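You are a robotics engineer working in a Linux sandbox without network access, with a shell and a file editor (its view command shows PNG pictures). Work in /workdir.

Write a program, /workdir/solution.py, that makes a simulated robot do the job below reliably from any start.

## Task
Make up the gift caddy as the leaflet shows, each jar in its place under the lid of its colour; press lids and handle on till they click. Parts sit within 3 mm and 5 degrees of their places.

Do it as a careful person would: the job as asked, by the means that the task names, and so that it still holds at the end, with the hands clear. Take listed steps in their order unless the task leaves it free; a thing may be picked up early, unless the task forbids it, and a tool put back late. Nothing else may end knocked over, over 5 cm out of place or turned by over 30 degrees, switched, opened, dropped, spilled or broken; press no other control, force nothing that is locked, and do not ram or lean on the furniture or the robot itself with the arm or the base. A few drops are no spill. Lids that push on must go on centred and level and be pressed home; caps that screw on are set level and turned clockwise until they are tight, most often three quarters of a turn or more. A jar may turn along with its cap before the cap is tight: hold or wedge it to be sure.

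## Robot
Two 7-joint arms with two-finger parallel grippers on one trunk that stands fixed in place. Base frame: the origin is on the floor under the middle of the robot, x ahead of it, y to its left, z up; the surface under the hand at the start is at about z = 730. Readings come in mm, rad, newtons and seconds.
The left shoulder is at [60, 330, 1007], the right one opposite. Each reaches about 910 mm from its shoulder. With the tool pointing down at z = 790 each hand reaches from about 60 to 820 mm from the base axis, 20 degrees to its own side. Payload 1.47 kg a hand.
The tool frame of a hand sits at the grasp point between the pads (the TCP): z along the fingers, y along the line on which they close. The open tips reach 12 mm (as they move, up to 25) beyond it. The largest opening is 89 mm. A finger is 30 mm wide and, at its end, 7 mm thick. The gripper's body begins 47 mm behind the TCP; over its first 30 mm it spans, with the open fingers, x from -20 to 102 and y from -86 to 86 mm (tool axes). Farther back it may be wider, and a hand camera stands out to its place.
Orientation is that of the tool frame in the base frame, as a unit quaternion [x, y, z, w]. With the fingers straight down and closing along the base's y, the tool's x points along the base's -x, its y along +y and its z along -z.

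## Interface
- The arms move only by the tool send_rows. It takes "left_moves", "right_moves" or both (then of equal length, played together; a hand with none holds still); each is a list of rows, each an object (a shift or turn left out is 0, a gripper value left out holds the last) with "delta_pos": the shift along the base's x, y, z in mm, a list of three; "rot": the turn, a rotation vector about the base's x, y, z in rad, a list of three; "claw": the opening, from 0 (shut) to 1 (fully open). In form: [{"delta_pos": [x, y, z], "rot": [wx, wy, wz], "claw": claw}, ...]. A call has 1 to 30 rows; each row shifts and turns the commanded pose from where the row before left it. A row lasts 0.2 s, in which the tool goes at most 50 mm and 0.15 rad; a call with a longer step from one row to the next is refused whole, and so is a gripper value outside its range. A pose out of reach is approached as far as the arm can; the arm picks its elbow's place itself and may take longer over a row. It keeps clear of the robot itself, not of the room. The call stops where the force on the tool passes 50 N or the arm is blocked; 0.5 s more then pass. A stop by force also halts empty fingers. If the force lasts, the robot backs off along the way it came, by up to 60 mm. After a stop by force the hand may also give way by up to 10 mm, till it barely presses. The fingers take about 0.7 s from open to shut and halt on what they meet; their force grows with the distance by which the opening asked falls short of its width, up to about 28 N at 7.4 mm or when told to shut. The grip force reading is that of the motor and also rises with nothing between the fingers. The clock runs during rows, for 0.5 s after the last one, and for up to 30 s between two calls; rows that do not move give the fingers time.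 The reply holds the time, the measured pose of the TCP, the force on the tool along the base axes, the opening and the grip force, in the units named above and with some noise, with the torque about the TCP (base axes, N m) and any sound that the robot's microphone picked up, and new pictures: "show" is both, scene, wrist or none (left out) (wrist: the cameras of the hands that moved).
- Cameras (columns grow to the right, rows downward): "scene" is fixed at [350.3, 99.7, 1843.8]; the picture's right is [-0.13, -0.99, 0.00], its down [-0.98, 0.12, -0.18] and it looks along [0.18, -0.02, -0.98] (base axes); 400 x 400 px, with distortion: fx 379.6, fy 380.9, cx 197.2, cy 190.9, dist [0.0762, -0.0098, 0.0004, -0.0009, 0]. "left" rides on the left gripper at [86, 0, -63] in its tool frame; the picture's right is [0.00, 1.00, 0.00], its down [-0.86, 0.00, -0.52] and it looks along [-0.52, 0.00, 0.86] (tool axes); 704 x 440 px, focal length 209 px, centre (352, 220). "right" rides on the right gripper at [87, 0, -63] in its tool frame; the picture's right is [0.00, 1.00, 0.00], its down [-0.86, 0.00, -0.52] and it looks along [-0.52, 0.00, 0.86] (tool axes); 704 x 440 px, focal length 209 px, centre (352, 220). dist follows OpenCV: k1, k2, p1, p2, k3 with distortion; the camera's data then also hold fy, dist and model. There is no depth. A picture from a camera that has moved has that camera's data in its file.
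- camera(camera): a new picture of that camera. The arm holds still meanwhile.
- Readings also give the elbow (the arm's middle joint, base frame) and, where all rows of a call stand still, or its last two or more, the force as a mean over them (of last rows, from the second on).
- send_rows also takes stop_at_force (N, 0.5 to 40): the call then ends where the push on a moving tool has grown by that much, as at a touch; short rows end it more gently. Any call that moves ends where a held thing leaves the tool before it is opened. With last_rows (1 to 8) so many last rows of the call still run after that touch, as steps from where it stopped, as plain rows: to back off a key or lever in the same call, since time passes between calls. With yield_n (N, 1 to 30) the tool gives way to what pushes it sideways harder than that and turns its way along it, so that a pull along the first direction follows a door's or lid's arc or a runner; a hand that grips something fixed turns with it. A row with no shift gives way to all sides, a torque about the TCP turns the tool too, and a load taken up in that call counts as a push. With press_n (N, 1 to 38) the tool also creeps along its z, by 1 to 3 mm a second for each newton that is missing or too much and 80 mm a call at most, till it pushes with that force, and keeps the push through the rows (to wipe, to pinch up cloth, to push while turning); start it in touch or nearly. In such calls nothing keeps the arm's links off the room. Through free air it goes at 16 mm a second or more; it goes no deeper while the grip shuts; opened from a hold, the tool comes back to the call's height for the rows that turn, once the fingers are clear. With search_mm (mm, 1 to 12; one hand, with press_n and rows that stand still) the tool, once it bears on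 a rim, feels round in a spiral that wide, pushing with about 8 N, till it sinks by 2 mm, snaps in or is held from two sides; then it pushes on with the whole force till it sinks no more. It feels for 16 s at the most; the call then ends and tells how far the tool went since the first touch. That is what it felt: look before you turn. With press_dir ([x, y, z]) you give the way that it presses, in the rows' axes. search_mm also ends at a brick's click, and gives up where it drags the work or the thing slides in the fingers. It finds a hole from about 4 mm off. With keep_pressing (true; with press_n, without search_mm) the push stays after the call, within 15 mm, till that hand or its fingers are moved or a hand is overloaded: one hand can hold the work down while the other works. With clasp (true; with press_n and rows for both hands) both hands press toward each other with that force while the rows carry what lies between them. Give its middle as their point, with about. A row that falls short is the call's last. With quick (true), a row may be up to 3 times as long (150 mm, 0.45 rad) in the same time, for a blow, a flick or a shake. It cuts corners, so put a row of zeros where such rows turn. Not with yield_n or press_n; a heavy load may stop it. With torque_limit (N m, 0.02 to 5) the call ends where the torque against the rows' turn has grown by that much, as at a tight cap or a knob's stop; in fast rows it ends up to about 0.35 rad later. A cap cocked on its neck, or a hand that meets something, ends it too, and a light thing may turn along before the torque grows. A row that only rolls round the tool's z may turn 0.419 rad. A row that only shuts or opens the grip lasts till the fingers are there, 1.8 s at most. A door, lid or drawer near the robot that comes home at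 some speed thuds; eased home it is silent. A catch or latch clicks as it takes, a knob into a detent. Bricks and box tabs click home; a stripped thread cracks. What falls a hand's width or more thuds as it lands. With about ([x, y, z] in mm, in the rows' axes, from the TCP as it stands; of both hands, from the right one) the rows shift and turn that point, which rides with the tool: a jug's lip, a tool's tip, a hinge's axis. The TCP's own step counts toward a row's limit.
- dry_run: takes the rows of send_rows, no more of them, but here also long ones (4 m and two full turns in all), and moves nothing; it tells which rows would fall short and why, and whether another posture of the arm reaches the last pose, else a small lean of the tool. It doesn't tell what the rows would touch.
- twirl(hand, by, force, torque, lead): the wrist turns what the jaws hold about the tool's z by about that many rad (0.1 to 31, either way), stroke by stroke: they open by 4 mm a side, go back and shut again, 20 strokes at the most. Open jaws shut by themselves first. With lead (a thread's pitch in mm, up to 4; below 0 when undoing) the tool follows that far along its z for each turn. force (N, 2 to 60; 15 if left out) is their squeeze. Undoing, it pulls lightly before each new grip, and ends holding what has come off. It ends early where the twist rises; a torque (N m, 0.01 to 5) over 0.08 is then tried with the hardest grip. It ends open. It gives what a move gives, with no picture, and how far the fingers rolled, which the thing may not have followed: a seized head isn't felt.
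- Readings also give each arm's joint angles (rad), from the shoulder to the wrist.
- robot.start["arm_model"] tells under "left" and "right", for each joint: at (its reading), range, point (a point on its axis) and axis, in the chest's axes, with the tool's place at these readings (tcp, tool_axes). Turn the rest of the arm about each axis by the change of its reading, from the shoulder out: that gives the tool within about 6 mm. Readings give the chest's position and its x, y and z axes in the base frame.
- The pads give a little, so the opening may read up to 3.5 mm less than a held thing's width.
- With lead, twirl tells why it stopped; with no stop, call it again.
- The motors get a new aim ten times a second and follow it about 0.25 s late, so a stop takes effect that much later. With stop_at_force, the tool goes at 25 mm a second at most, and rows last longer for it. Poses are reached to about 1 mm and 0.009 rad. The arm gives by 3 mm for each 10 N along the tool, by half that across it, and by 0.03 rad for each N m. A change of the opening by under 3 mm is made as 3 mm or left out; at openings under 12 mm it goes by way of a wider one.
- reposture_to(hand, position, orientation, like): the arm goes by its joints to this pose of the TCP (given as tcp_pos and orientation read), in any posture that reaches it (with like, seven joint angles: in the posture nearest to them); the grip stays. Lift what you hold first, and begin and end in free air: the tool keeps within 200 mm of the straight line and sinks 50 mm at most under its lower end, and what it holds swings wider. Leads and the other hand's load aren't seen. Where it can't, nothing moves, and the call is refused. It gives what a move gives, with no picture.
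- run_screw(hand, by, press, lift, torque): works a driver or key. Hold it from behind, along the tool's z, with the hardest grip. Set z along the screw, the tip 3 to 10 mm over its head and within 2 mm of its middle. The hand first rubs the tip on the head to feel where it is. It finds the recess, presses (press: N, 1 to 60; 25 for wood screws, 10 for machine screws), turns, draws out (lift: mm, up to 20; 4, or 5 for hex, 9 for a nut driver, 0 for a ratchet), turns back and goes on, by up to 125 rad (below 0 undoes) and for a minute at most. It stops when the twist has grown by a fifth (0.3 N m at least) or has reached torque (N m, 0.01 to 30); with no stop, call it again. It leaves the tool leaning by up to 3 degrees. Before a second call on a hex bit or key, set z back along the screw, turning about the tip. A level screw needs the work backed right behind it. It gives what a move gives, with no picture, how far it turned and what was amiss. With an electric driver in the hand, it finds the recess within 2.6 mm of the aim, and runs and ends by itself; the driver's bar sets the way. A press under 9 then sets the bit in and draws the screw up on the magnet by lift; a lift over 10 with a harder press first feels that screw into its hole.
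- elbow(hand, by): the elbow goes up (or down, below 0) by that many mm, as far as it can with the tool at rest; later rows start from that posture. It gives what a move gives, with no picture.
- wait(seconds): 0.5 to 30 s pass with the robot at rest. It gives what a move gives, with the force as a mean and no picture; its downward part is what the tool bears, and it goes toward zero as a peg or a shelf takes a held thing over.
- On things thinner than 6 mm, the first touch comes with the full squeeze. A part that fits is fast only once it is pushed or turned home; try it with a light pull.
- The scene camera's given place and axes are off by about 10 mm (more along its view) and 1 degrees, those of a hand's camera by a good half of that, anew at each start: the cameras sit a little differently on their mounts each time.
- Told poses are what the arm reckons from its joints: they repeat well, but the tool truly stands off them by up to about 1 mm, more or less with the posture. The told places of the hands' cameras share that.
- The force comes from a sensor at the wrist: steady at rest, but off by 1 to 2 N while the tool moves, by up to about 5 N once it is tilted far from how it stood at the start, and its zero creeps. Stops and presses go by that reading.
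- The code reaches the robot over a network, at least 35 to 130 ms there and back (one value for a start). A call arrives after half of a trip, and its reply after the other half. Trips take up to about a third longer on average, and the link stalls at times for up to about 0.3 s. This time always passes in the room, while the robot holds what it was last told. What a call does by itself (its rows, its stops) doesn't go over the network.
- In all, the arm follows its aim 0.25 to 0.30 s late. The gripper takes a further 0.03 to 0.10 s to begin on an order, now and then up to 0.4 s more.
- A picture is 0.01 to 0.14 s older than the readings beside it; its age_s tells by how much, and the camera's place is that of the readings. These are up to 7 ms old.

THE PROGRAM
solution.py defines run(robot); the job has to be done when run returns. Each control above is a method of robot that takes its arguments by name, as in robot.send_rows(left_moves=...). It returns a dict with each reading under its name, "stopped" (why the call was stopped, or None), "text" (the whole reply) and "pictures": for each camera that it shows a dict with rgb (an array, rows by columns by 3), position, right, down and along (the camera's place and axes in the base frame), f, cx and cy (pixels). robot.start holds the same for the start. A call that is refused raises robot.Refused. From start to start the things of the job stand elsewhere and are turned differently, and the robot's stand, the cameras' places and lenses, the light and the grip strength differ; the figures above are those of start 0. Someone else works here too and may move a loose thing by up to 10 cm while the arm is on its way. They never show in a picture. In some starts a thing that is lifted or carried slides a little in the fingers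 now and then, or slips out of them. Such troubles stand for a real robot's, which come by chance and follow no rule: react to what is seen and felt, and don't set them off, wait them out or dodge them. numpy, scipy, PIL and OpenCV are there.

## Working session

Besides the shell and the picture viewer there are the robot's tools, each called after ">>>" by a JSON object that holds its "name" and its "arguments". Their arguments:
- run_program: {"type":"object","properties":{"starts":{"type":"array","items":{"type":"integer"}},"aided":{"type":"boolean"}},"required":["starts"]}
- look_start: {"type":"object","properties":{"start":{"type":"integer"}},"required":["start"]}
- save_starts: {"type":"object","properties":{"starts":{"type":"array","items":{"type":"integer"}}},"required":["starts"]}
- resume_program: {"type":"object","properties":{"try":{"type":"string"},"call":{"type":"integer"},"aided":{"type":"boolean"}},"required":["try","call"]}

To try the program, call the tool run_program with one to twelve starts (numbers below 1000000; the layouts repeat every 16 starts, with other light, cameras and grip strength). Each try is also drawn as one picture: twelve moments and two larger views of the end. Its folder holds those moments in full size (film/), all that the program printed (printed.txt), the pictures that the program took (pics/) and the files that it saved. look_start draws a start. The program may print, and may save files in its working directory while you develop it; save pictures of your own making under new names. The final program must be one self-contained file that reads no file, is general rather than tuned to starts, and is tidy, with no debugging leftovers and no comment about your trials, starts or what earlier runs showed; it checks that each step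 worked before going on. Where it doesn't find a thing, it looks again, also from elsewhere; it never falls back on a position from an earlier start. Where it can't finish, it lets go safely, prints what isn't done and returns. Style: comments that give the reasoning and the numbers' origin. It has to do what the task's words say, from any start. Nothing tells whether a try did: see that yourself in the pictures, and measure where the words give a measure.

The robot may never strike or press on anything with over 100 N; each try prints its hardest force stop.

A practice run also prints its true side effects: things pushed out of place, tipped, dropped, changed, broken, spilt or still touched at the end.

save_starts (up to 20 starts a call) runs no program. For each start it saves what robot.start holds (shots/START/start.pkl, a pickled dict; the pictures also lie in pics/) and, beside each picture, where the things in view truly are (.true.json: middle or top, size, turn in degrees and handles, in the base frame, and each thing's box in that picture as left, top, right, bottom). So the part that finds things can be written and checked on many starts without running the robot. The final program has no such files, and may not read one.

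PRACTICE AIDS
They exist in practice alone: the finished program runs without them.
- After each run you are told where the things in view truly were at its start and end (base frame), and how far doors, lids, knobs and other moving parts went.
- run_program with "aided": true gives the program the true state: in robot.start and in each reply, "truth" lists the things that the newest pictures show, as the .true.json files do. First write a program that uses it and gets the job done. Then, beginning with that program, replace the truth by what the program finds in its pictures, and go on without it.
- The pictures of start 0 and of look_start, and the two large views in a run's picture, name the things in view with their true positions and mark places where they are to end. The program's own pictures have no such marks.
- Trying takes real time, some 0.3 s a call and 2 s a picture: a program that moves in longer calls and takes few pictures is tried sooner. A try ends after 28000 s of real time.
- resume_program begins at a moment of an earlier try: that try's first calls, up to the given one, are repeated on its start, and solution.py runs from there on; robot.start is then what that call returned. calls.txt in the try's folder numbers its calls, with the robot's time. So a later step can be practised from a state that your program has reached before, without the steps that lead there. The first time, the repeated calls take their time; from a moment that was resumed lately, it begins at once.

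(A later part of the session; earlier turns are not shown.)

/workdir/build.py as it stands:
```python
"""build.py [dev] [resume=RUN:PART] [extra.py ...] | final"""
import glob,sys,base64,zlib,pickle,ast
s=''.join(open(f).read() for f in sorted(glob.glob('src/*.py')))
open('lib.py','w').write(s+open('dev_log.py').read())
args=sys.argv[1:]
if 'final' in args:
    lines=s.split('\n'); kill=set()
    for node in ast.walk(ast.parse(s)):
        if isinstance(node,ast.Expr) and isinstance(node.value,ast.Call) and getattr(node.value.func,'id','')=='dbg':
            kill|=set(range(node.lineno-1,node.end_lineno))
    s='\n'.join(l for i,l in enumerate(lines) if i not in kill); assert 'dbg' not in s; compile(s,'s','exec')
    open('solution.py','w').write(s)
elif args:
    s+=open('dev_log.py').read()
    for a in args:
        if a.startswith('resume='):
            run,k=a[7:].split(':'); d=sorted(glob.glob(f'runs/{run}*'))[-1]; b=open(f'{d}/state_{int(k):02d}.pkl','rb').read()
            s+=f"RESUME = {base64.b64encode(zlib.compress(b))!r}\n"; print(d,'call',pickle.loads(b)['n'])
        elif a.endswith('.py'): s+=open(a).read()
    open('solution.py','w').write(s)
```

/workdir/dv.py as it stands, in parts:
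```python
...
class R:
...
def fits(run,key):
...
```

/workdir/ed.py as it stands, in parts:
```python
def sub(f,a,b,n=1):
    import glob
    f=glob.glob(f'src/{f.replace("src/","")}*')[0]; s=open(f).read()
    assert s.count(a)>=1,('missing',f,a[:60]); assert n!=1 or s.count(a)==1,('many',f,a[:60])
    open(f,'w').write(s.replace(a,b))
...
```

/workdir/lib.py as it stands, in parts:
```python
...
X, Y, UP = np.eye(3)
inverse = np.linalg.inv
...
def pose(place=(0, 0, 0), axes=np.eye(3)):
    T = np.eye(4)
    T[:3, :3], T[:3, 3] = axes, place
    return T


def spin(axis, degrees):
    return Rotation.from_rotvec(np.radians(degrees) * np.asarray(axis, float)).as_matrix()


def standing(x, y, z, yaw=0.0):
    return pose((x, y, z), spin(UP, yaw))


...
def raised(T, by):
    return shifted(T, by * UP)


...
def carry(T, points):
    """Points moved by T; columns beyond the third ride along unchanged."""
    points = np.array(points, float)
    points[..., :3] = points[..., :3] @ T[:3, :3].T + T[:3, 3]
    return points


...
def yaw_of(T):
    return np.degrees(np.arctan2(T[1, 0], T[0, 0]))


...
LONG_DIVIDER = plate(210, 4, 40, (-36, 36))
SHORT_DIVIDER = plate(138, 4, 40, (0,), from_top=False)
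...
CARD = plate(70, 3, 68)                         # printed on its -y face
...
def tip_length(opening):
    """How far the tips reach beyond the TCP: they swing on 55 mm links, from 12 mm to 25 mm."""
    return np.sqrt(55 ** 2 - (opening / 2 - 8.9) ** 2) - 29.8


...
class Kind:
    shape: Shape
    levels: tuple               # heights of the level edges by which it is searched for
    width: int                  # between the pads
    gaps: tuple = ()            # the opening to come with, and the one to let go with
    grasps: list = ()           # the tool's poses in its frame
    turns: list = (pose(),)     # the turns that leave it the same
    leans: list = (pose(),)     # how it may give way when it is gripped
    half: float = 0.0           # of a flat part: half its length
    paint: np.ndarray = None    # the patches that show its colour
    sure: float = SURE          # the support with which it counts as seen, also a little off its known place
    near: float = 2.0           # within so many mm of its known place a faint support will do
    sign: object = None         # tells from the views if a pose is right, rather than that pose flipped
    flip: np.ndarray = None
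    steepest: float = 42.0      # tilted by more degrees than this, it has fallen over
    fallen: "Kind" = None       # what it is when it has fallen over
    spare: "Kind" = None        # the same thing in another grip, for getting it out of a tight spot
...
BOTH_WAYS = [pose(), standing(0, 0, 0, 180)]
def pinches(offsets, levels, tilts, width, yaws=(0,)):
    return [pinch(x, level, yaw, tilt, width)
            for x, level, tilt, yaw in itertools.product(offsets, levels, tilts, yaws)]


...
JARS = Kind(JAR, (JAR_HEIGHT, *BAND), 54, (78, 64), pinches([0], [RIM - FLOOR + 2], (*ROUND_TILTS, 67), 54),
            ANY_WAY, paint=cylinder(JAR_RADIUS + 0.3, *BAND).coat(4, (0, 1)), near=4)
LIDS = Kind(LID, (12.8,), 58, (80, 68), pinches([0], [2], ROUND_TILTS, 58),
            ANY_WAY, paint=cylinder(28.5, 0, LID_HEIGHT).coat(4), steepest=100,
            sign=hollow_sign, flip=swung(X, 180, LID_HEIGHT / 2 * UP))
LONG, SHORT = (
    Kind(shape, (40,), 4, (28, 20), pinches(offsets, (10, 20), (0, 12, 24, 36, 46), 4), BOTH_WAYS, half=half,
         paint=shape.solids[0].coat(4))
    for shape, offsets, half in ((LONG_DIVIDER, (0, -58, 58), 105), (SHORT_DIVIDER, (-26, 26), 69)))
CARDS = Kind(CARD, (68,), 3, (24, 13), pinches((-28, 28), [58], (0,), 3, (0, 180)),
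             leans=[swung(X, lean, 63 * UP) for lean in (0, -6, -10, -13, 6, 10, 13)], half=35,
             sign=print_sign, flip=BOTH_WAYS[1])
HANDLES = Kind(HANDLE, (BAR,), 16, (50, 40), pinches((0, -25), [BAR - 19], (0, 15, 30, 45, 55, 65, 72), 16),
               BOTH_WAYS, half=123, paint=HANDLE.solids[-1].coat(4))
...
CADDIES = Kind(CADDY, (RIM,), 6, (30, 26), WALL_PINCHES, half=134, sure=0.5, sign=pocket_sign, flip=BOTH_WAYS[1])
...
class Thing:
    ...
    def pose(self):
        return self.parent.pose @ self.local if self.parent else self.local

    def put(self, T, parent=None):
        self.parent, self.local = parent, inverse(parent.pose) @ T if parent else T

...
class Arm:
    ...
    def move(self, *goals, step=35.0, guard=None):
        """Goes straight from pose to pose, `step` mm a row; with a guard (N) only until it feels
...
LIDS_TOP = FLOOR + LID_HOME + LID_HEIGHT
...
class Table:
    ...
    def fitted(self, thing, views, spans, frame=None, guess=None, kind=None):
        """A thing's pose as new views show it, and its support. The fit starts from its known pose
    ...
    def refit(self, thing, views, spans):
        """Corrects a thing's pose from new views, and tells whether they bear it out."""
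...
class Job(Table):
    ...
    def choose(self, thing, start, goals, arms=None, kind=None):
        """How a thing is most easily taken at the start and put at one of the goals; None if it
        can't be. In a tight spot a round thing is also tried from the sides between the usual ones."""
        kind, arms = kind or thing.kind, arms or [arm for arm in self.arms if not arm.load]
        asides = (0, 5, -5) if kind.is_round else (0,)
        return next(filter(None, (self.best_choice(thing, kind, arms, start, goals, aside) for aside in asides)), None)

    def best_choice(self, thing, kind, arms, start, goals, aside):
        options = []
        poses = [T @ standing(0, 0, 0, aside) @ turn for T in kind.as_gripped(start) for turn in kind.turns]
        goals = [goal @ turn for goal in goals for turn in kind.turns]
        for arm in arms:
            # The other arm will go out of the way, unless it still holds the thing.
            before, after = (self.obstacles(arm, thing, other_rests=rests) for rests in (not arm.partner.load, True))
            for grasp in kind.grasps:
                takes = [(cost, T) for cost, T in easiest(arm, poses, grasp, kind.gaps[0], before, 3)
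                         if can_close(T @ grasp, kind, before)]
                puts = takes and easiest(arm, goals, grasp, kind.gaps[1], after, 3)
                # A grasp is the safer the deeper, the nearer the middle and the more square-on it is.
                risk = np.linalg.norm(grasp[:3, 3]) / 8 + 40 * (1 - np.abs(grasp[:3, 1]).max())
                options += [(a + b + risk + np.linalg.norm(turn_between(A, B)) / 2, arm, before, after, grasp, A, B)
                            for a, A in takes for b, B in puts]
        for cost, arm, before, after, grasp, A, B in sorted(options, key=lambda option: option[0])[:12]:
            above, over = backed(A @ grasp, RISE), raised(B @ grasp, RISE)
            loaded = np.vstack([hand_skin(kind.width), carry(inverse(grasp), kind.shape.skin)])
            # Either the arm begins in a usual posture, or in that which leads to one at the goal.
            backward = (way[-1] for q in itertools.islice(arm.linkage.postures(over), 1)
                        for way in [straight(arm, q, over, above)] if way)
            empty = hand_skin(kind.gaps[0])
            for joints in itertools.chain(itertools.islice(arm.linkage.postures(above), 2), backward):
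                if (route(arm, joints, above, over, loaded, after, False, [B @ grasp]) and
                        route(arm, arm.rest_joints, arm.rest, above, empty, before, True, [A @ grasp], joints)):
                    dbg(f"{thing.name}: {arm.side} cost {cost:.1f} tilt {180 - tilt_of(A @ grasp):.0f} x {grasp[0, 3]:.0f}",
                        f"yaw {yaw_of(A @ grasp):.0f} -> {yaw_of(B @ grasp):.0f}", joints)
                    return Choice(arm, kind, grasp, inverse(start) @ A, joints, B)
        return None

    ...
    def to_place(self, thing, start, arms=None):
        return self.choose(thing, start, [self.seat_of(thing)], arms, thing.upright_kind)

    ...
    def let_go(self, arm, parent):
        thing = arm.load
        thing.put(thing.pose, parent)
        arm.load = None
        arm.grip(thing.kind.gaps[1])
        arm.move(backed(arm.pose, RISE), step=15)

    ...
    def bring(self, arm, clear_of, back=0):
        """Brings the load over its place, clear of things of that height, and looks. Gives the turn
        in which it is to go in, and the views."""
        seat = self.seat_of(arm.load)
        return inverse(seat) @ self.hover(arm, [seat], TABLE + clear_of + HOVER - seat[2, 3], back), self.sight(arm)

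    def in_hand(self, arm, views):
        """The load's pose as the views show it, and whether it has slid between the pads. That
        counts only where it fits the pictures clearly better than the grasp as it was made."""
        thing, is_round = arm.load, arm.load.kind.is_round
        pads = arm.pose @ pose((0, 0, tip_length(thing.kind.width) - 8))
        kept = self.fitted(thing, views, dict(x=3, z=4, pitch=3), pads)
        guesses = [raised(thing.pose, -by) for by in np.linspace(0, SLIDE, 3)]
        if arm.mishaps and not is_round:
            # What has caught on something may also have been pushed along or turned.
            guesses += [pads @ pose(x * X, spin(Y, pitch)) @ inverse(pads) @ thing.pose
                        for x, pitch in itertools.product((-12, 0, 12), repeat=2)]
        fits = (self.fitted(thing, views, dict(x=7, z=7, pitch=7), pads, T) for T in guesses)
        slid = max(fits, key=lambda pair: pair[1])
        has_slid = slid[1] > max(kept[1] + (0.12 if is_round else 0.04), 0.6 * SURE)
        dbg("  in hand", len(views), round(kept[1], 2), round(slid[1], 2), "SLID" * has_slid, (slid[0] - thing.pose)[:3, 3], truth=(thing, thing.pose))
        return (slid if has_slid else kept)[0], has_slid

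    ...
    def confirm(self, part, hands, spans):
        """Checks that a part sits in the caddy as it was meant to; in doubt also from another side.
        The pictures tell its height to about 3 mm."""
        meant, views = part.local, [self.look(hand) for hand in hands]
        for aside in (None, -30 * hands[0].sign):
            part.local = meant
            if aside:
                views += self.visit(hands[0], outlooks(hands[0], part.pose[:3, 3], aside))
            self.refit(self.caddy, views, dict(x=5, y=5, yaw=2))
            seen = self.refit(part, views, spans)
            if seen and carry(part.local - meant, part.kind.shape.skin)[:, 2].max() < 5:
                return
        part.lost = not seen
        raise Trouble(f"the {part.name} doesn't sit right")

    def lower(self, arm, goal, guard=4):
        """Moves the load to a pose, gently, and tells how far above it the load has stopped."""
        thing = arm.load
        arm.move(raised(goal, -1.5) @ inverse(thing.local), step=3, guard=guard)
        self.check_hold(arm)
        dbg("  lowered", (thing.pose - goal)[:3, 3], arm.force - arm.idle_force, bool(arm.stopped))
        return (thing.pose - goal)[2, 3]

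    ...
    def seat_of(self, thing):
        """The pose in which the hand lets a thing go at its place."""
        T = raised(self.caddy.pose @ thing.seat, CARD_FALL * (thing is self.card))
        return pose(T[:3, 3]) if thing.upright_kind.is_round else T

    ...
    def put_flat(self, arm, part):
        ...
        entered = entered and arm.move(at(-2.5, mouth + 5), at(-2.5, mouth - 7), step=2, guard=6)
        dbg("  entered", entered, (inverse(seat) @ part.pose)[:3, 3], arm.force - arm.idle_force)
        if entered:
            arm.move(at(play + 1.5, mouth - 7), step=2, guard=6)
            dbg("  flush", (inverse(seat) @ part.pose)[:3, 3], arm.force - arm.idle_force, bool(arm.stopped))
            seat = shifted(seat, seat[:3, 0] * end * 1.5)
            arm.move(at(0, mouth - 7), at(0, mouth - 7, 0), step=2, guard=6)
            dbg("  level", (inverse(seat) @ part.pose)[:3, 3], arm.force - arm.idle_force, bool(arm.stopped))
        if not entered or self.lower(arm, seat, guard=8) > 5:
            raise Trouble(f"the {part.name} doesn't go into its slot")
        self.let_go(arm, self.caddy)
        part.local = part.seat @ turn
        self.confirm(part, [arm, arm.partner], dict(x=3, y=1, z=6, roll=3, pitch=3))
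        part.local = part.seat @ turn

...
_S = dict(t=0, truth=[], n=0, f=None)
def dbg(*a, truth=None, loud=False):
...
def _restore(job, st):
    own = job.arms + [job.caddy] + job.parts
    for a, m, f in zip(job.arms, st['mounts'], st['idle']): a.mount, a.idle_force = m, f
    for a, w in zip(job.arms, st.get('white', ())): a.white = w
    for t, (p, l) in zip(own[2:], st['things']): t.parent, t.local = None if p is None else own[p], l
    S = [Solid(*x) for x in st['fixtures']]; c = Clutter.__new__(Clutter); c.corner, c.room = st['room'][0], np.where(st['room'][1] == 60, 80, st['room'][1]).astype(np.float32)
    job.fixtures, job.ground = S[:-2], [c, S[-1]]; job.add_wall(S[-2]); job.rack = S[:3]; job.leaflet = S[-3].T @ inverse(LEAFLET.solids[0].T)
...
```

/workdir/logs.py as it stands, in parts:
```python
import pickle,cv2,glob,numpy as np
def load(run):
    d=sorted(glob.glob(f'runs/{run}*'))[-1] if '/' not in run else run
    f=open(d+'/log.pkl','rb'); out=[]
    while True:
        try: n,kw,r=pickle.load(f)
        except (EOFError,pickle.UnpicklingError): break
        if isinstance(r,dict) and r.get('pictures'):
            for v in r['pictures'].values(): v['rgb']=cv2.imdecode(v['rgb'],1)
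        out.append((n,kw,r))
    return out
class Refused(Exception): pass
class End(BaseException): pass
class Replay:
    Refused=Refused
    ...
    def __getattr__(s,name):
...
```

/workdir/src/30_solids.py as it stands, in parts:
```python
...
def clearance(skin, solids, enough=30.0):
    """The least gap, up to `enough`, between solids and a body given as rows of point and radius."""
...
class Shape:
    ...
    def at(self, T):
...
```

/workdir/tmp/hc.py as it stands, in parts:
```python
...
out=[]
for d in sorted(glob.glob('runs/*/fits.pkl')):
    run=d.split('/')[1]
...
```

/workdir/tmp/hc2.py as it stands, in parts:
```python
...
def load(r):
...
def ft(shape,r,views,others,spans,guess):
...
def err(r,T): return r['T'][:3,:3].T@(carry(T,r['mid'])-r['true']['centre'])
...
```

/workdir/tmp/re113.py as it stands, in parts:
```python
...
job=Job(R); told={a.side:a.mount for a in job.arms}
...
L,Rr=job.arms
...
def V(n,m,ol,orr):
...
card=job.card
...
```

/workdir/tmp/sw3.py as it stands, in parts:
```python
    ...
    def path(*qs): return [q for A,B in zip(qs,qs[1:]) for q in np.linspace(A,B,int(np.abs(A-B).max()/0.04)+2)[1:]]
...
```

```bash
cd /workdir; cat src/40_hand.py; grep -n "def clearance" -A12 src/*; cat > tmp/pc.py <<'E'
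import sys,glob,os,pickle
sys.path.insert(0,'.')
from dv import *
out=[]
for d in sorted(glob.glob('runs/*/fits.pkl')):
    run=d.split('/')[1]
    if run<'016': continue
    try:
        for key in ('card','divider'):
            for r in fits(run,key):
                if r['placed'] and 'roll' in r['spans']:
                    r['views']=[(cv2.imencode('.jpg',v.rgb,[1,98])[1],v.focal,v.centre+0.5,v.camera,[(s.T,s.half,s.is_round) for s in v.blind]) for v in r['views']]
                    r['others']=[(s.T,s.half,s.is_round) for s in r['others']]; r.pop('truth')
                    out.append(r)
    except Exception as e: print(run,repr(e)[:80])
pickle.dump(out,open('tmp/pc.pkl','wb'))
print(len(out),sum(r['name']=='card' for r in out))
E
time python tmp/pc.py
cat > tmp/pc2.py <<'E'
import sys,pickle
sys.path.insert(0,'.')
from hc2 import *
C=pickle.load(open('tmp/pc.pkl','rb'))
for r in C:
    views,others=load(r); sh=CARD if r['name']=='card' else LONG_DIVIDER if 'long' in r['name'] else SHORT_DIVIDER
    res=[]
    for h in (0,14):
        G=raised(r['T'],h); r['frame']=standing(*G[:3,3],yaw_of(G))
        T,s=ft(sh,r,views,others,dict(x=3,y=1,z=6,roll=3,pitch=3),G); res.append((s,(T-r['T'])[2,3]))
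    if r['name']=='card' or res[1][0]>res[0][0]-0.1: print(f"{r['run'][:12]:12s} {r['name']:22s} {len(views)} true {-err(r,r['T'])[2]:.0f}",*[f"{s:.2f} {z:5.1f} |" for s,z in res],f"{res[1][0]-res[0][0]:.2f}")
E
time python tmp/pc2.py
```

```text
# ---------------------------------------------------------------- the hand (tool frame)

WIDE_OPEN = 88.8
PAD_WIDTH = 30.0


def tip_length(opening):
    """How far the tips reach beyond the TCP: they swing on 55 mm links, from 12 mm to 25 mm."""
    return np.sqrt(55 ** 2 - (opening / 2 - 8.9) ** 2) - 29.8


def fingers(opening):
    """Each finger as boxes: its 7 mm end, its shank, and the links that flare out behind it."""
    tip, inner = tip_length(opening), opening / 2
    steps = ((0, 12, 7), (12, 42, 14), (42, 60, 30), (60, 85, 45))   # from, to behind the tip; thickness
    return [box((-15, 15), (side * inner, side * (inner + thick)), (tip - back, tip - front))
            for side in (1, -1) for front, back, thick in steps]


HAND_BODY = [
    box((-26, 32), (-55, 55), (-90, -44)),       # housing, front part
    box((-38, 40), (-48, 48), (-190, -90)),      # housing, back part and flange
    box((-58, -33), (-19, 19), (-121, -81)),     # cable box
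]
HAND_CAMERA = box((40, 114), (-46, 46), (-102, -60))
CAMERA_AT = np.array([86.0, 0, -64])


@functools.cache
def hand_skin(opening):
    """Rows of a point on the hand and the radius that it stands for: the finger ends are known
    closely, the rest only to some 4 mm."""
    parts = fingers(opening)
    fine, coarse = parts[:2] + parts[4:6], parts[2:4] + parts[6:] + HAND_BODY + [HAND_CAMERA]
    return np.vstack([np.c_[points, np.full(len(points), radius)]
                      for solids, spacing, radius in ((fine, 8, 0), (coarse, 16, 4))
                      for points in (solid.skin(spacing) for solid in solids)])


def pinch(x, level, yaw, tilt, width):
    """The tool's pose, in a thing's frame, for taking it from above at x. The fingers' lowest
    corner is at the given level, and the more they lean, the nearer that corner they touch."""
    axes, slant = tool_axes(yaw, tilt), np.sin(np.radians(tilt))
    aside = np.clip(18 * slant, -7, 7)
    touch = x, 0, level + PAD_WIDTH / 2 * abs(slant) - aside * slant
    return pose(touch - axes @ (-aside, 0, tip_length(width)), axes)


def fingertips_on(point, axes):
    """The tool's pose in which the shut fingers touch a point from above; if they lean, with a corner."""
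    return pose(point - axes @ (np.clip(-100 * axes[2, 0], -13, 13), 0, tip_length(0)), axes)


# The outline of the open fingers' ends as the hand's own camera sees it. Their edges are rounded,
# so it lies a little inside the boxes above.
FINGER_OUTLINE = Shape([], [edge for s in (1, -1) for edge in (
    line((-11, s * 45.8, 12.2), (11, s * 45.8, 12.2), spacing=1),
    line((-15, s * 44.85, 7), (-15, s * 44.85, -20), spacing=1),
    line((15, s * 47.5, 10.2), (15, s * 50, 10.2), spacing=0.3),
    line((15, s * 52.1, 8), (15, s * 52.1, 2), spacing=0.5))])
src/30_solids.py:69:def clearance(skin, solids, enough=30.0):
src/30_solids.py-70-    """The least gap, up to `enough`, between solids and a body given as rows of point and radius."""
src/30_solids.py-71-    points, radii = skin[:, :3], skin[:, 3]
src/30_solids.py-72-    middle = points.mean(axis=0)
src/30_solids.py-73-    extent = (np.linalg.norm(points - middle, axis=1) + radii).max() + enough
src/30_solids.py-74-    near = [solid for solid in solids if np.linalg.norm(solid.T[:3, 3] - middle) < extent + solid.reach]
src/30_solids.py-75-    return min([(solid.distance(points) - radii).min() for solid in near] + [enough])
src/30_solids.py-76-
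src/30_solids.py-77-
src/30_solids.py-78-def box(x, y, z):
src/30_solids.py-79-    """A box by its (low, high) along each axis."""
src/30_solids.py-80-    bounds = np.array([x, y, z], float)
src/30_solids.py-81-    return Solid(pose(bounds.mean(axis=1)), np.abs(bounds[:, 1] - bounds[:, 0]) / 2)
253 32
021_start30  long divider           2 true 20 0.38  -0.1 | 0.37  12.0 | -0.01
022_start16  card                   2 true -0 0.93   1.1 | 0.79  16.7 | -0.14
022_start17  card                   2 true -0 0.74   1.5 | 0.62  17.5 | -0.11
022_start17  second short divider   2 true -0 0.78   1.8 | 0.70   7.3 | -0.07
022_start28  card                   2 true -0 0.66   0.2 | 0.61  17.0 | -0.04
022_start29  card                   2 true -0 0.80  -0.6 | 0.64  15.6 | -0.15
022_start30  card                   2 true -0 0.87  -1.9 | 0.69  11.8 | -0.18
022_start32  card                   2 true -0 0.81   0.1 | 0.71   9.9 | -0.10
027_start28  card                   2 true -0 0.71  -0.6 | 0.56  15.0 | -0.16
027_start28  first short divider    2 true -0 0.66   0.4 | 0.67   7.1 | 0.01
031_start38  card                   2 true -0 0.63   0.8 | 0.63   9.8 | -0.01
031_start39  card                   2 true -0 0.65   2.6 | 0.49  14.1 | -0.15
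031_start40  card                   2 true -0 0.71   2.5 | 0.60  13.6 | -0.11
031_start41  card                   2 true -0 0.81   0.0 | 0.59  15.5 | -0.22
031_start42  card                   2 true -0 0.61   3.1 | 0.50  19.7 | -0.11
031_start43  card                   2 true -0 0.79  -0.1 | 0.67  14.8 | -0.12
031_start44  card                   2 true -0 0.78   0.9 | 0.60  11.9 | -0.18
031_start45  card                   2 true -0 0.87  -1.6 | 0.68  14.2 | -0.19
032_start46  card                   2 true -0 0.83   0.8 | 0.69  15.1 | -0.13
032_start47  card                   2 true -0 0.76   0.5 | 0.59  16.3 | -0.18
032_start48  card                   2 true -0 0.80   1.4 | 0.54  16.8 | -0.26
032_start49  card                   2 true -0 0.80  -1.0 | 0.67  15.2 | -0.14
032_start50  card                   2 true -0 0.91  -0.1 | 0.70  15.3 | -0.21
032_start51  card                   2 true -0 0.82   1.1 | 0.69  15.8 | -0.13
032_start52  card                   2 true -0 0.72   2.8 | 0.55  13.8 | -0.18
032_start53  card                   2 true -0 0.72  -0.2 | 0.61  14.6 | -0.11
032_start54  card                   2 true -0 0.71   2.5 | 0.63  15.5 | -0.08
032_start55  card                   2 true -0 0.86  -1.3 | 0.74  15.5 | -0.13
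032_start56  card                   2 true -0 0.63   0.5 | 0.52  13.5 | -0.11
032_start57  card                   2 true -0 0.70   1.0 | 0.61  12.3 | -0.09
045_start94  card                   2 true -0 0.72   0.4 | 0.56  14.8 | -0.16
045_start94  long divider           2 true -0 0.72   2.3 | 0.63  12.4 | -0.09
045_start94  second short divider   2 true -0 0.53   2.5 | 0.47   8.8 | -0.06
046_start104 card                   2 true -0 0.70   0.6 | 0.59  16.1 | -0.11
046_start94  card                   2 true -0 0.69   1.3 | 0.59  16.3 | -0.10
048_start108 card                   2 true -0 0.86  -1.2 | 0.76  13.8 | -0.10
048_start113 card                   2 true -0 0.62   1.9 | 0.55  15.1 | -0.07
real	2m4.789s
user	1m59.163s
sys	0m5.525s

real	0m39.322s
user	1m15.272s
sys	0m1.299s
```

```bash
cd /workdir; cat ed.py; cat > tmp/e7.py <<'E'
from ed import *
sub('40','''def pinch(x, level''','''def pad_points(opening):
    """Points half way between the pads, as rows of point and radius."""
    return np.array([(x, 0, tip_length(opening) - back, 0) for x in (-12, 0, 12) for back in (2, 12, 22)])


def pinch(x, level''')
sub('90','''        counts only where it fits the pictures clearly better than the grasp as it was made."""''','''        counts only where it fits the pictures clearly better than the grasp as it was made, and
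        leaves some of the load between them."""''')
sub('90','''        slid = max(fits, key=lambda pair: pair[1])
''','''        between = carry(arm.pose, pad_points(thing.kind.width))
        held = [(T, support) for T, support in fits if clearance(between, thing.kind.shape.at(T)) <= 0]
        slid = max(held, key=lambda pair: pair[1], default=kept)
''')
sub('90','''            seen = self.refit(part, views, spans)
            if seen and carry''','''            if "z" in spans:
                # A flat part's upright edges fit as well where it stands on the pocket or on another divider.
                low, high = (self.fitted(part, views, spans, guess=raised(part.pose, by)) for by in (0, 15))
                dbg("  low, high", round(low[1], 2), round(high[1], 2))
                part.put(high[0] if high[1] > low[1] + 0.08 else part.pose, self.caddy)
            seen = self.refit(part, views, spans)
            if seen and carry''')
sub('90','''        if not entered or self.lower(arm, seat, guard=8) > 5:
''','''        # The fingers go as deep as ever, also if the card seems to have slid: then only touch can mislead.
        slid = is_card * max(0, (inverse(part.local) - CARDS.grasps[0])[2, 3])
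        if not entered or self.lower(arm, raised(seat, -slid), guard=8) > 5:
''')
E
PYTHONPATH=.:$PYTHONPATH python tmp/e7.py; python build.py; sed -n 1,68p src/30_solids.py; cat src/80_planning.py
```

```text
def sub(f,a,b,n=1):
    import glob
    f=glob.glob(f'src/{f.replace("src/","")}*')[0]; s=open(f).read()
    assert s.count(a)>=1,('missing',f,a[:60]); assert n!=1 or s.count(a)==1,('many',f,a[:60])
    open(f,'w').write(s.replace(a,b))
def between(f,a,b,new):
    import glob
    f=glob.glob(f'src/{f.replace("src/","")}*')[0]; s=open(f).read(); i=s.index(a); j=s.index(b,i) if b else len(s)
    open(f,'w').write(s[:i]+new+s[j:])


# ---------------------------------------------------------------- solids and shapes

class Solid:
    """A box, or a cylinder along its own z, given by its pose and half sizes."""

    def __init__(self, T, half, is_round=False):
        self.T, self.half, self.is_round = T, np.array(half, float), is_round
        self.reach = np.linalg.norm(half)

    def placed(self, T):
        return Solid(T @ self.T, self.half, self.is_round)

    def distance(self, points):
        """How far each point lies outside (below 0: inside)."""
        p = np.abs((points - self.T[:3, 3]) @ self.T[:3, :3])
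        if self.is_round:
            over = np.c_[np.hypot(p[:, 0], p[:, 1]), p[:, 2]] - self.half[1:]
        else:
            over = p - self.half
        return np.linalg.norm(np.maximum(over, 0), axis=1) + np.minimum(over.max(axis=1), 0)

    def entry(self, eye, points, grow=0.0):
        """After what share of the way from the eye to each point the solid, grown by some mm, is
        met; 1 if it isn't."""
        half = self.half + grow
        start = (eye - self.T[:3, 3]) @ self.T[:3, :3]
        way = (points - eye) @ self.T[:3, :3] + 1e-9
        a, b = (-half - start) / way, (half - start) / way
        enter, leave = np.minimum(a, b), np.maximum(a, b)
        if self.is_round:
            speed = (way[:, :2] ** 2).sum(axis=1)
            nearest = -(way[:, :2] @ start[:2]) / speed
            inside = nearest ** 2 - (start[:2] @ start[:2] - half[0] ** 2) / speed
            chord = np.where(inside > 0, np.sqrt(np.abs(inside)), -1.0)
            enter[:, 0], leave[:, 0] = nearest - chord, nearest + chord
        enter = enter.max(axis=1).clip(0, 1)
        return np.where(enter < leave.min(axis=1), enter, 1)

    def hides(self, eye, points, grow=0.0):
        return self.entry(eye, points, grow) < 1

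    def stretched(self, points):
        """Points of the cube from -1 to 1, taken to their places on the solid."""
        if self.is_round:
            points = np.c_[unit(points[:, :2]) * np.abs(points[:, :2]).max(axis=1, keepdims=True), points[:, 2]]
        return carry(self.T, points * self.half)

    def skin(self, spacing):
        """Points all over the surface, its edges included."""
        grid = np.array(list(itertools.product(*[np.linspace(-1, 1, int(2 * h / spacing) + 2) for h in self.half])))
        return self.stretched(grid[np.abs(grid).max(axis=1) == 1])

    def coat(self, spacing, axes=(0, 1, 2)):
        """The faces across the given axes, in patches: rows of a patch's middle and of the way
        that it faces, which is as long as its area."""
        rows = []
        for axis, sign in itertools.product(axes, (1, -1)):
            counts = np.where(np.arange(3) == axis, 1, np.ceil(2 * self.half / spacing)).astype(int)
            cells = (2 * np.array(list(np.ndindex(*counts))) + 1) / counts - 1
            cells[:, axis] = sign
            facing = unit(cells * ((1, 1, 0) if self.is_round and axis < 2 else np.arange(3) == axis))
            area = np.prod(2 * self.half / counts) / (2 * self.half[axis]) * (np.pi / 4 if self.is_round else 1)
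            rows.append(np.c_[self.stretched(cells), area * facing @ self.T[:3, :3].T])
        return np.vstack(rows)




# ---------------------------------------------------------------- planning

RISE = 45.0     # things are reached and left by at least this much of straight way up
SLIDE = 20.0    # about as far as a thing can slide down between the pads and still be held
# Where one hand can hold a thing for the other to take: between the shoulders, above all else.
MEETINGS = [standing(x, y, TABLE + 210) @ turn for x, y in ((560, -40), (560, 40), (620, 0)) for turn in ANY_WAY[::2]]
DRAG = 50.0     # a stroke of the fingertips; after a longer one they would run off a rolling jar
HOVER = SLIDE + 8       # how far above its surroundings a load waits for the last look


def strain(arm, T, opening, obstacles, spare):
    """How awkward it is for the hand to come straight down to T; infinite if it can't, with some
    mm and degrees to spare."""
    twist = abs(wrapped(yaw_of(T) - arm.bearing(T[:3, 3])))
    lean = 180 - tilt_of(T)
    # The last joint turns by 172 degrees either way; a leaning hand's camera meets the arm sooner.
    if twist + spare > (168 if lean < 10 else 133):
        return np.inf
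    if not (arm.reaches(T, spare) and arm.reaches(backed(T, RISE), spare)):
        return np.inf
    # A hand on its side comes from where its shoulder is, or it would cross the other arm.
    if abs(T[2, 1]) > 0.7 and T[:3, 2] @ unit(T[:3, 3] - arm.linkage.shoulder) < 0.7:
        return np.inf
    gap = 12.0
    for height in (0, 15, RISE):
        gap = clearance(carry(backed(T, height), hand_skin(opening)), obstacles, gap)
        if gap < 0.1 + spare / 3:
            return np.inf
    # A gap of only 2 mm weighs as much as 84 degrees of lean: a tight spot is worse than an odd posture.
    return 14 / gap + twist / 45 + lean / 12 + max(0, arm.linkage.stretch(raised(T, RISE)) - 590) / 10


def easiest(arm, poses, grasp, opening, obstacles, count, spare=3):
    """The easiest few of a thing's poses at which the hand can hold it by this grasp, with their strain."""
    rated = sorted(((strain(arm, T @ grasp, opening, obstacles, spare), T) for T in poses), key=lambda pair: pair[0])
    fitting = ((cost, T) for cost, T in rated if cost < np.inf
               and any(clearance(arm.links(q), obstacles) > spare for q in arm.linkage.postures(T @ grasp)))
    return list(itertools.islice(fitting, count))


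def can_close(T, kind, obstacles):
    """Whether nothing else stands between the fingers when they come to grip a thing."""
    return all(clearance(carry(T, hand_skin(opening)), obstacles, 1) > 0
               for opening in range(kind.width, kind.gaps[0], 6))


def drawn_in(arm, T, by=0):
    """T, drawn toward the table's front middle by some mm, or as far as the arm's reach demands."""
    inward = unit(np.r_[300 - T[0, 3], -T[1, 3], 0])
    return shifted(T, inward * max(by, 1.3 * (arm.linkage.stretch(T) + 2 - arm.FARTHEST)))


def straight(arm, joints, *poses):
    """The joints every 25 mm on a straight way from pose to pose; None if the arm can't follow."""
    way = [joints]
    for A, B in zip(poses, poses[1:]):
        for share in np.linspace(0, 1, steps_between(A, B, 25) + 1)[1:]:
            way.append(arm.linkage.follow(way[-1], between(A, B, share)))
            if way[-1] is None:
                return None
    return way


@dataclasses.dataclass
class Way:
    up: list                # the poses up to where the hand crosses over
    down: list              # the poses from where it has crossed
    joints: np.ndarray      # the arm's joints when it has crossed
    swings: bool            # whether it crosses by the joints rather than in a straight line
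    then: list              # the poses to which it can go on


def route(arm, joints, start, goal, skin, obstacles, swings, then=(), like=None):
    """The lowest clear way from start to goal that goes up, across and down, and from which the arm
    can go straight on to some further poses; None if there is none. A swing by the joints gets more
    room, since its way is less exactly known, and must keep a load upright; it ends in a posture
    like the given joints, else in one of the usual ones."""
    margin = 22 if swings else 9

    def tools(way):
        return [arm.linkage.forward(q)[0] for q in way]

    def gap(way):
        return min(clearance(carry(T, skin), obstacles) for T in tools(way))

    def room(way):
        return min(clearance(arm.links(q), obstacles) for q in way)

    def crossings(q, A, B):
        if not swings:
            yield straight(arm, q, A, B)
            return
        for end in arm.linkage.postures(B) if like is None else (straight(arm, like, goal, B) or [])[-1:]:
            way = list(np.linspace(q, end, int(np.abs(end - q).max() / 0.04) + 2))
            if not arm.load or all(T[2, :3] @ start[2, :3] > 0.93 for T in tools(way)):
                yield way

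    for inset, rise in itertools.product((0, 60, 130), (0, 15, 30, 50, 75, 100, 130, 165, 200, 240)):
        level = min(start[2, 3], goal[2, 3]) + rise
        up, down = ([raised(T, min(RISE, height)), drawn_in(arm, raised(T, height), inset)]
                    for T in (start, goal) for height in [max(0, level - T[2, 3])])
        if min(clearance(carry(T, skin), obstacles) for T in (up[1], down[1])) < margin:
            continue
        lifting = straight(arm, joints, start, up[0])
        # The arm leaves as it has come, though its elbow may stand some mm from where it was planned.
        rising = lifting and room(lifting) > min(0, room([joints]) - 8) and straight(arm, lifting[-1], *up)
        for crossing in crossings(rising[-1], up[1], down[1]) if rising else ():
            sinking = crossing and gap(crossing) > margin - 2 and straight(arm, crossing[-1], down[1], down[0])
            ending = sinking and straight(arm, sinking[-1], down[0], goal, *then)
            if (ending and gap(rising[1:] + sinking) > 0
                    and room(rising + crossing + sinking + ending) > min(0, room(rising[:1]) - 2)):
                return Way(up, [down[1], down[0], goal], crossing[-1], swings, then)
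    return None


@dataclasses.dataclass
class Choice:
    """How to take a thing."""
    arm: Arm
    kind: Kind
    grasp: np.ndarray       # the tool's pose in the thing's frame ...
    turn: np.ndarray        # ... after this turn of the thing, which leaves it the same
    joints: np.ndarray      # the posture in which the arm comes above it
    goal: np.ndarray        # the pose that it can then be brought to


def outlook(target, bearing, slope, distance):
    """The tool's pose from which its camera sees the target along a bearing, at `slope` degrees
    from straight down. The target then shows in the upper half of the picture, clear of the fingers."""
    ray, axes = tool_axes(bearing, slope)[:, 2], tool_axes(bearing, slope + 8)
    return pose(target - distance * ray - axes @ CAMERA_AT, axes)


def outlooks(arm, target, aside):
    """Poses for a look at a target, the best first: steeply from the front, or flatly from some
    degrees aside, which shows heights."""
    return [outlook(target, arm.bearing(target) + aside * share, slope, distance)
            for share in (1, 0.5) for slope in ((35, 25, 15) if aside else (15, 28, 40)) for distance in (290, 350)]
```

```bash
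cd /workdir; cat > tmp/e7.py <<'E'
from ed import *
sub('40','for back in (2, 12, 22)','for back in (0, 10, 20)')
sub('90','''        # The fingers go as deep as ever, also if the card seems to have slid: then only touch can mislead.
''','''        # The fingers go no less deep if the card seems to have slid in them, lest it be let go above its pocket.
''')
E
PYTHONPATH=.:$PYTHONPATH python tmp/e7.py; python build.py; cat > tmp/re113b.py <<'E'
from re113 import *
for name,k in dict(J=JARS,L=LIDS,Lo=LONG,S=SHORT,C=CARDS,H=HANDLES,CA=CADDIES).items():
    print(name,max(clearance(carry(g,pad_points(k.width)),k.shape.at(pose())) for g in k.grasps))
vs=V('446_left','449_right',3,88)
gr=CARDS.grasps[0]
card.parent,card.local,L.load=L,inverse(gr),card
T,s=job.in_hand(L,vs); print((T-card.pose)[:3,3],s)
vs=V('458_left','459_right',13,88); L.load=None
card.local,card.parent=card.seat,job.caddy
it=iter(vs); job.look=lambda arm: next(it); job.visit=lambda *a: []
try: job.confirm(card,job.arms,dict(x=3,y=1,z=6,roll=3,pitch=3))
except Trouble as t: print(t, card.lost, (inverse(card.seat)@card.local).round(2))
for a in job.arms: a.pose,a.joints=a.rest,a.rest_joints
print(job.to_place(card,card.pose))
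E
python tmp/re113b.py
```

```text
J -13.238485439642673
L -2.0
Lo -2.0
S -2.0
C -1.5
H -4.8602540378443635
CA -2.999999999999986
  in hand 2 0.41 0.42  [-0.09 -0.64 -3.05]
[-0.13 -0.9  -0.97] False
  fit caddy: 0.54 [-0.53 -1.68  0.  ] [0.   0.   0.37]
  low, high 0.46 0.59
  fit card: 0.62 [ 0.25  0.61 -0.58] [0.8 2.2 0. ]
  fit caddy: 0.52 [ 0.17 -0.11  0.  ] [0.  0.  0.1]
  low, high 0.44 0.58
  fit card: 0.64 [ 0.15  1.28 -2.62] [1.41 2.3  0.  ]
the card doesn't sit right False [[ 1.   -0.    0.01 -1.57]
 [-0.    1.    0.08  0.23]
 [-0.01 -0.08  1.   15.88]
 [ 0.    0.    0.    1.  ]]
None
```

```bash
cd /workdir; cat >> tmp/re113b.py <<'E'
base=card.local
for name,loc in (('fit',base),('true',card.seat@pose((0,-3.2,16),spin(X,-10))),('true2',card.seat@pose((0,-2.2,16),spin(X,-7)))):
  card.local=loc; print(name,carry(card.local,[(0,0,0),(0,0,68)]))
  for gaps,levels in ((24,[58]),(24,[61]),(24,[63]),(20,[58]),(16,[58]),(13,[58])):
    k=dataclasses.replace(CARDS,gaps=(gaps,13),grasps=pinches((-28,28),levels,(0,),3,(0,180)))
    print(gaps,levels,bool(job.choose(card,card.pose,[job.seat_of(card)],None,k)))
E
python tmp/re113b.py | tail -48
```

```text
Lo -2.0
S -2.0
C -1.5
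H -4.8602540378443635
CA -2.999999999999986
  in hand 2 0.41 0.42  [-0.09 -0.64 -3.05]
[-0.13 -0.9  -0.97] False
  fit caddy: 0.54 [-0.53 -1.68  0.  ] [0.   0.   0.37]
  low, high 0.46 0.59
  fit card: 0.62 [ 0.25  0.61 -0.58] [0.8 2.2 0. ]
  fit caddy: 0.52 [ 0.17 -0.11  0.  ] [0.  0.  0.1]
  low, high 0.44 0.58
  fit card: 0.64 [ 0.15  1.28 -2.62] [1.41 2.3  0.  ]
the card doesn't sit right False [[ 1.   -0.    0.01 -1.57]
 [-0.    1.    0.08  0.23]
 [-0.01 -0.08  1.   15.88]
 [ 0.    0.    0.    1.  ]]
None
fit [[-78.27   1.57  19.88]
 [-72.8    0.61  87.65]]
24 [58] False
card: left cost 23.9 tilt 8 x -28 yaw -99 -> -99 [ 0.33  0.49 -0.01  1.68 -0.05  0.83 -1.36]
24 [61] True
card: left cost 22.4 tilt 8 x 28 yaw -99 -> -99 [ 0.43  0.53 -0.01  1.61 -0.06  0.87 -1.26]
24 [63] True
20 [58] False
16 [58] False
13 [58] False
true [[-81.7   -0.    20.  ]
 [-69.89   0.    86.97]]
24 [58] False
card: left cost 27.4 tilt 0 x 28 yaw -99 -> -99 [ 0.4   0.67  0.    1.34 -0.    1.13 -1.32]
24 [61] True
card: left cost 22.7 tilt 0 x 28 yaw -99 -> -99 [ 0.4   0.67  0.    1.34 -0.    1.13 -1.32]
24 [63] True
20 [58] False
16 [58] False
13 [58] False
true2 [[-80.7   -0.    20.  ]
 [-72.41   0.    87.49]]
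24 [58] False
card: left cost 25.0 tilt 6 x 28 yaw -99 -> -99 [ 0.41  0.56 -0.    1.55 -0.03  0.93 -1.29]
24 [61] True
card: left cost 22.5 tilt 6 x 28 yaw -99 -> -99 [ 0.41  0.56 -0.    1.54 -0.03  0.94 -1.29]
24 [63] True
20 [58] False
16 [58] False
13 [58] False
```

```bash
cd /workdir; cat > tmp/e7.py <<'E'
from ed import *
sub('65',"pinches((-28, 28), [58], (0,), 3, (0, 180))","pinches((-28, 28), (58, 62), (0,), 3, (0, 180))")
E
PYTHONPATH=.:$PYTHONPATH python tmp/e7.py; python build.py; ls tmp/world*; cat > tmp/cg.py <<'E'
import sys; sys.path.insert(0,'.')
from dv import *
lib.dbg=lambda *a,**k:None
for f in sorted(glob.glob('runs/03[12]*/state_15.pkl')+glob.glob('runs/04*/state_15.pkl')):
    st=pickle.load(open(f,'rb')); r=R(); first=pickle.load(open('tmp/world0.pkl','rb'))['first']
    r.start=dict(first,**st['start']); r.start['pictures']={h: dict(position=[0,0,0],right=X,down=Y,along=UP) for h in('left','right')}
    J=Job(r); lib._restore(J,st)
    for a in J.arms: a.pose,a.joints,a.opening=a.rest,a.rest_joints,88.8
    c=J.to_place(J.card,J.card.pose); print(f,c and c.grasp[:3,3])
E
python tmp/cg.py
```

```text
tmp/world0.pkl
tmp/world1.pkl
tmp/world10.pkl
tmp/world11.pkl
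tmp/world12.pkl
tmp/world13.pkl
tmp/world14.pkl
tmp/world15.pkl
tmp/world2.pkl
tmp/world3.pkl
tmp/world4.pkl
tmp/world5.pkl
tmp/world6.pkl
tmp/world7.pkl
tmp/world8.pkl
tmp/world9.pkl
runs/031_start38/state_15.pkl [-28.    0.   86.7]
runs/031_start39/state_15.pkl [-28.    0.   86.7]
runs/031_start40/state_15.pkl [-28.    0.   86.7]
runs/031_start41/state_15.pkl [28.   0.  82.7]
runs/031_start42/state_15.pkl [28.   0.  86.7]
runs/031_start43/state_15.pkl [28.   0.  86.7]
runs/031_start44/state_15.pkl [28.   0.  86.7]
runs/031_start45/state_15.pkl [28.   0.  86.7]
runs/032_start46/state_15.pkl [-28.   -0.   86.7]
runs/032_start47/state_15.pkl [-28.    0.   86.7]
runs/032_start48/state_15.pkl [28.   0.  86.7]
runs/032_start49/state_15.pkl [28.   0.  86.7]
runs/032_start50/state_15.pkl [-28.    0.   86.7]
runs/032_start51/state_15.pkl [28.   0.  86.7]
runs/032_start52/state_15.pkl [-28.    0.   86.7]
runs/032_start53/state_15.pkl [28.   0.  86.7]
runs/032_start54/state_15.pkl [-28.    0.   86.7]
runs/032_start55/state_15.pkl [28.   0.  86.7]
runs/032_start56/state_15.pkl [-28.    0.   86.7]
runs/032_start57/state_15.pkl [28.   0.  86.7]
runs/045_start94/state_15.pkl [28.   0.  86.7]
runs/046_start104/state_15.pkl [28.   0.  86.7]
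runs/046_start94/state_15.pkl [28.   0.  86.7]
runs/048_start108/state_15.pkl [28.   0.  86.7]
runs/048_start113/state_15.pkl [28.   0.  86.7]
```

```bash
cd /workdir; cat > tmp/e7.py <<'E'
from ed import *
sub('65',"pinches((-28, 28), (58, 62), (0,), 3, (0, 180)),","pinches((-28, 28), [58], (0,), 3, (0, 180)),")
sub('65',"""             sign=print_sign, flip=BOTH_WAYS[1])""","""             sign=print_sign, flip=BOTH_WAYS[1], shallow=pinches((-28, 28), [62], (0,), 3, (0, 180)))""")
sub('65',"""    turns: list = (pose(),)     # the turns that leave it the same
    leans""","""    turns: list = (pose(),)     # the turns that leave it the same
    shallow: list = ()          # grasps for where the fingers find no room for the usual ones
    leans""")
sub('90','''        asides = (0, 5, -5) if kind.is_round else (0,)
        return next(filter(None, (self.best_choice(thing, kind, arms, start, goals, aside) for aside in asides)), None)

    def best_choice(self, thing, kind, arms, start, goals, aside):''','''        tries = [(kind.grasps, aside) for aside in (0, 5, -5)] if kind.is_round else [(kind.grasps, 0), (kind.shallow, 0)]
        return next(filter(None, (self.best_choice(thing, kind, arms, start, goals, *how) for how in tries)), None)

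    def best_choice(self, thing, kind, arms, start, goals, grasps, aside):''')
sub('90','''            for grasp in kind.grasps:
                takes =''','''            for grasp in grasps:
                takes =''')
sub('90','''        tries = [(kind.grasps, aside) for aside in (0, 5, -5)] if kind.is_round else [(kind.grasps, 0), (kind.shallow, 0)]
''','''        asides = (0, 5, -5) if kind.is_round else (0,)
        tries = itertools.product(filter(None, (kind.grasps, kind.shallow)), asides)
''')
E
PYTHONPATH=.:$PYTHONPATH python tmp/e7.py; python build.py; python tmp/cg.py | awk '{print $NF}' | sort | uniq -c; python tmp/re113b.py | sed -n 14,24p
cat > x_high.py <<'E'

# test: the first time, the card is let go on the pocket's front wall
_pf = Job.put_flat
def _bad(job, arm, part):
    if part is not job.card or _S.get('did'): return _pf(job, arm, part)
    _S['did'] = 1
    turn, _ = job.bring(arm, LIDS_TOP)
    seat = job.caddy.pose @ part.seat @ turn
    at = lambda y, z, r=0: seat @ pose((0, y, z), spin(X, r)) @ inverse(part.local)
    arm.move(at(-5, 90), at(-3.5, 24, -6), at(-3.5, 18, -6), step=5, guard=4)
    job.let_go(arm, job.caddy); part.local = part.seat @ turn
    job.confirm(part, [arm, arm.partner], dict(x=3, y=1, z=6, roll=3, pitch=3))
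    dbg('NOT NOTICED')
Job.put_flat = _bad
E
python build.py dev resume=048_start113:15 x_high.py
```

```text
     25 82.7]
  low, high 0.44 0.58
  fit card: 0.64 [ 0.15  1.28 -2.62] [1.41 2.3  0.  ]
the card doesn't sit right False [[ 1.   -0.    0.01 -1.57]
 [-0.    1.    0.08  0.23]
 [-0.01 -0.08  1.   15.88]
 [ 0.    0.    0.    1.  ]]
card: left cost 23.0 tilt 8 x -28 yaw -99 -> -99 [ 0.33  0.48 -0.01  1.68 -0.05  0.84 -1.36]
Choice(arm=<lib.Arm object at 0x7f8c15801a90>, kind=Kind(shape=<lib.Shape object at 0x7f8c03acad70>, levels=(68,), width=3, gaps=(24, 13), grasps=[array([[  1. ,   0. ,   0. , -28. ],
       [  0. ,  -1. ,  -0. ,   0. ],
       [  0. ,   0. ,  -1. ,  82.7],
       [  0. ,   0. ,   0. ,   1. ]]), array([[ -1. ,   0. ,   0. , -28. ],
runs/048_start113 call 407
```

>>> {"name": "resume_program", "arguments": {"try": "048_start113", "call": 407, "aided": true}}

```text
start 113: the program ran to its end; ended at 1545 s after 347 calls; force stops 0; side effects: none; picture: runs/050_start113/film.png
truly, at the start (base frame, mm): gift caddy middle [732.0, 98.0, 753.0], turned -100.0 degrees; long divider middle [590.0, 80.0, 754.0], turned -90.0 degrees; short divider middle [510.0, 80.0, 754.0], turned -90.0 degrees; short divider middle [550.0, 80.0, 754.0], turned -90.0 degrees; red cracker jar middle [879.0, 427.0, 765.0], turned 43.0 degrees; yellow cracker jar middle [732.0, 437.0, 765.0], turned -165.0 degrees; green cracker jar middle [565.0, 259.0, 765.0], turned -34.0 degrees; pink cracker jar middle [427.0, 251.0, 765.0], turned 176.0 degrees; blue cracker jar middle [623.0, 368.0, 765.0], turned 138.0 degrees; orange cracker jar middle [523.0, 385.0, 765.0], turned -31.0 degrees; gift card middle [810.0, 325.0, 768.0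], turned -90.0 degrees; red jar lid middle [464.0, -176.0, 737.0], turned -158.0 degrees; yellow jar lid middle [583.0, -216.0, 737.0], turned 41.0 degrees; green jar lid middle [423.0, 170.0, 737.0], turned -13.0 degrees; pink jar lid middle [442.0, 78.0, 737.0], turned -85.0 degrees; blue jar lid middle [622.0, -111.0, 737.0], turned 149.0 degrees
truly, at the end (base frame, mm): gift caddy middle [729.0, 100.0, 753.0], turned -99.0 degrees; long divider middle [733.0, 98.0, 756.0], turned -99.0 degrees; short divider middle [726.0, 63.0, 756.0], turned -9.0 degrees; short divider middle [739.0, 134.0, 756.0], turned -10.0 degrees; red cracker jar middle [780.0, 163.0, 771.0], turned 29.0 degrees; yellow cracker jar middle [768.0, 95.0, 771.0], turned 150.0 degrees; green cracker jar middle [757.0, 23.0, 771.0], turned -48.0 degrees; pink cracker jar middle [708.0, 175.0, 771.0], turned 176.0 degrees; blue cracker jar middle [696.0, 106.0, 771.0], turned 120.0 degrees; orange cracker jar middle [684.0, 34.0, 771.0], turned -88.0 degrees; gift card middle [659.0, 112.0, 783.0], turned -99.0 degrees; red jar lid middle [780.0, 163.0, 803.0], turned -128.0 degrees; yellow jar lid middle [768.0, 95.0, 803.0], turned 41.0 degrees; green jar lid middle [757.0, 23.0, 803.0], turned -28.0 degrees; pink jar lid middle [708.0, 175.0, 803.0], turned -69.0 degrees; blue jar lid middle [696.0, 106.0, 803.0], turned 149.0 degrees
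Trying again: the card doesn't sit right.
Trying again: can't find the card.
Trying again: can't find the card.
Trying again: can't find the card.
Trying again: can't find the card.
Trying again: can't find the card.
Trying again: can't find the card.
Trying again: can't find the card.
Trying again: can't find the card.
Stopped: can't find the card. Not in place: long divider, first short divider, second short divider, red jar, yellow jar, green jar, pink jar, blue jar, orange jar, red lid, yellow lid, green lid, pink lid, blue lid, orange lid, card, handle.
754 t1545 cpu 27
```

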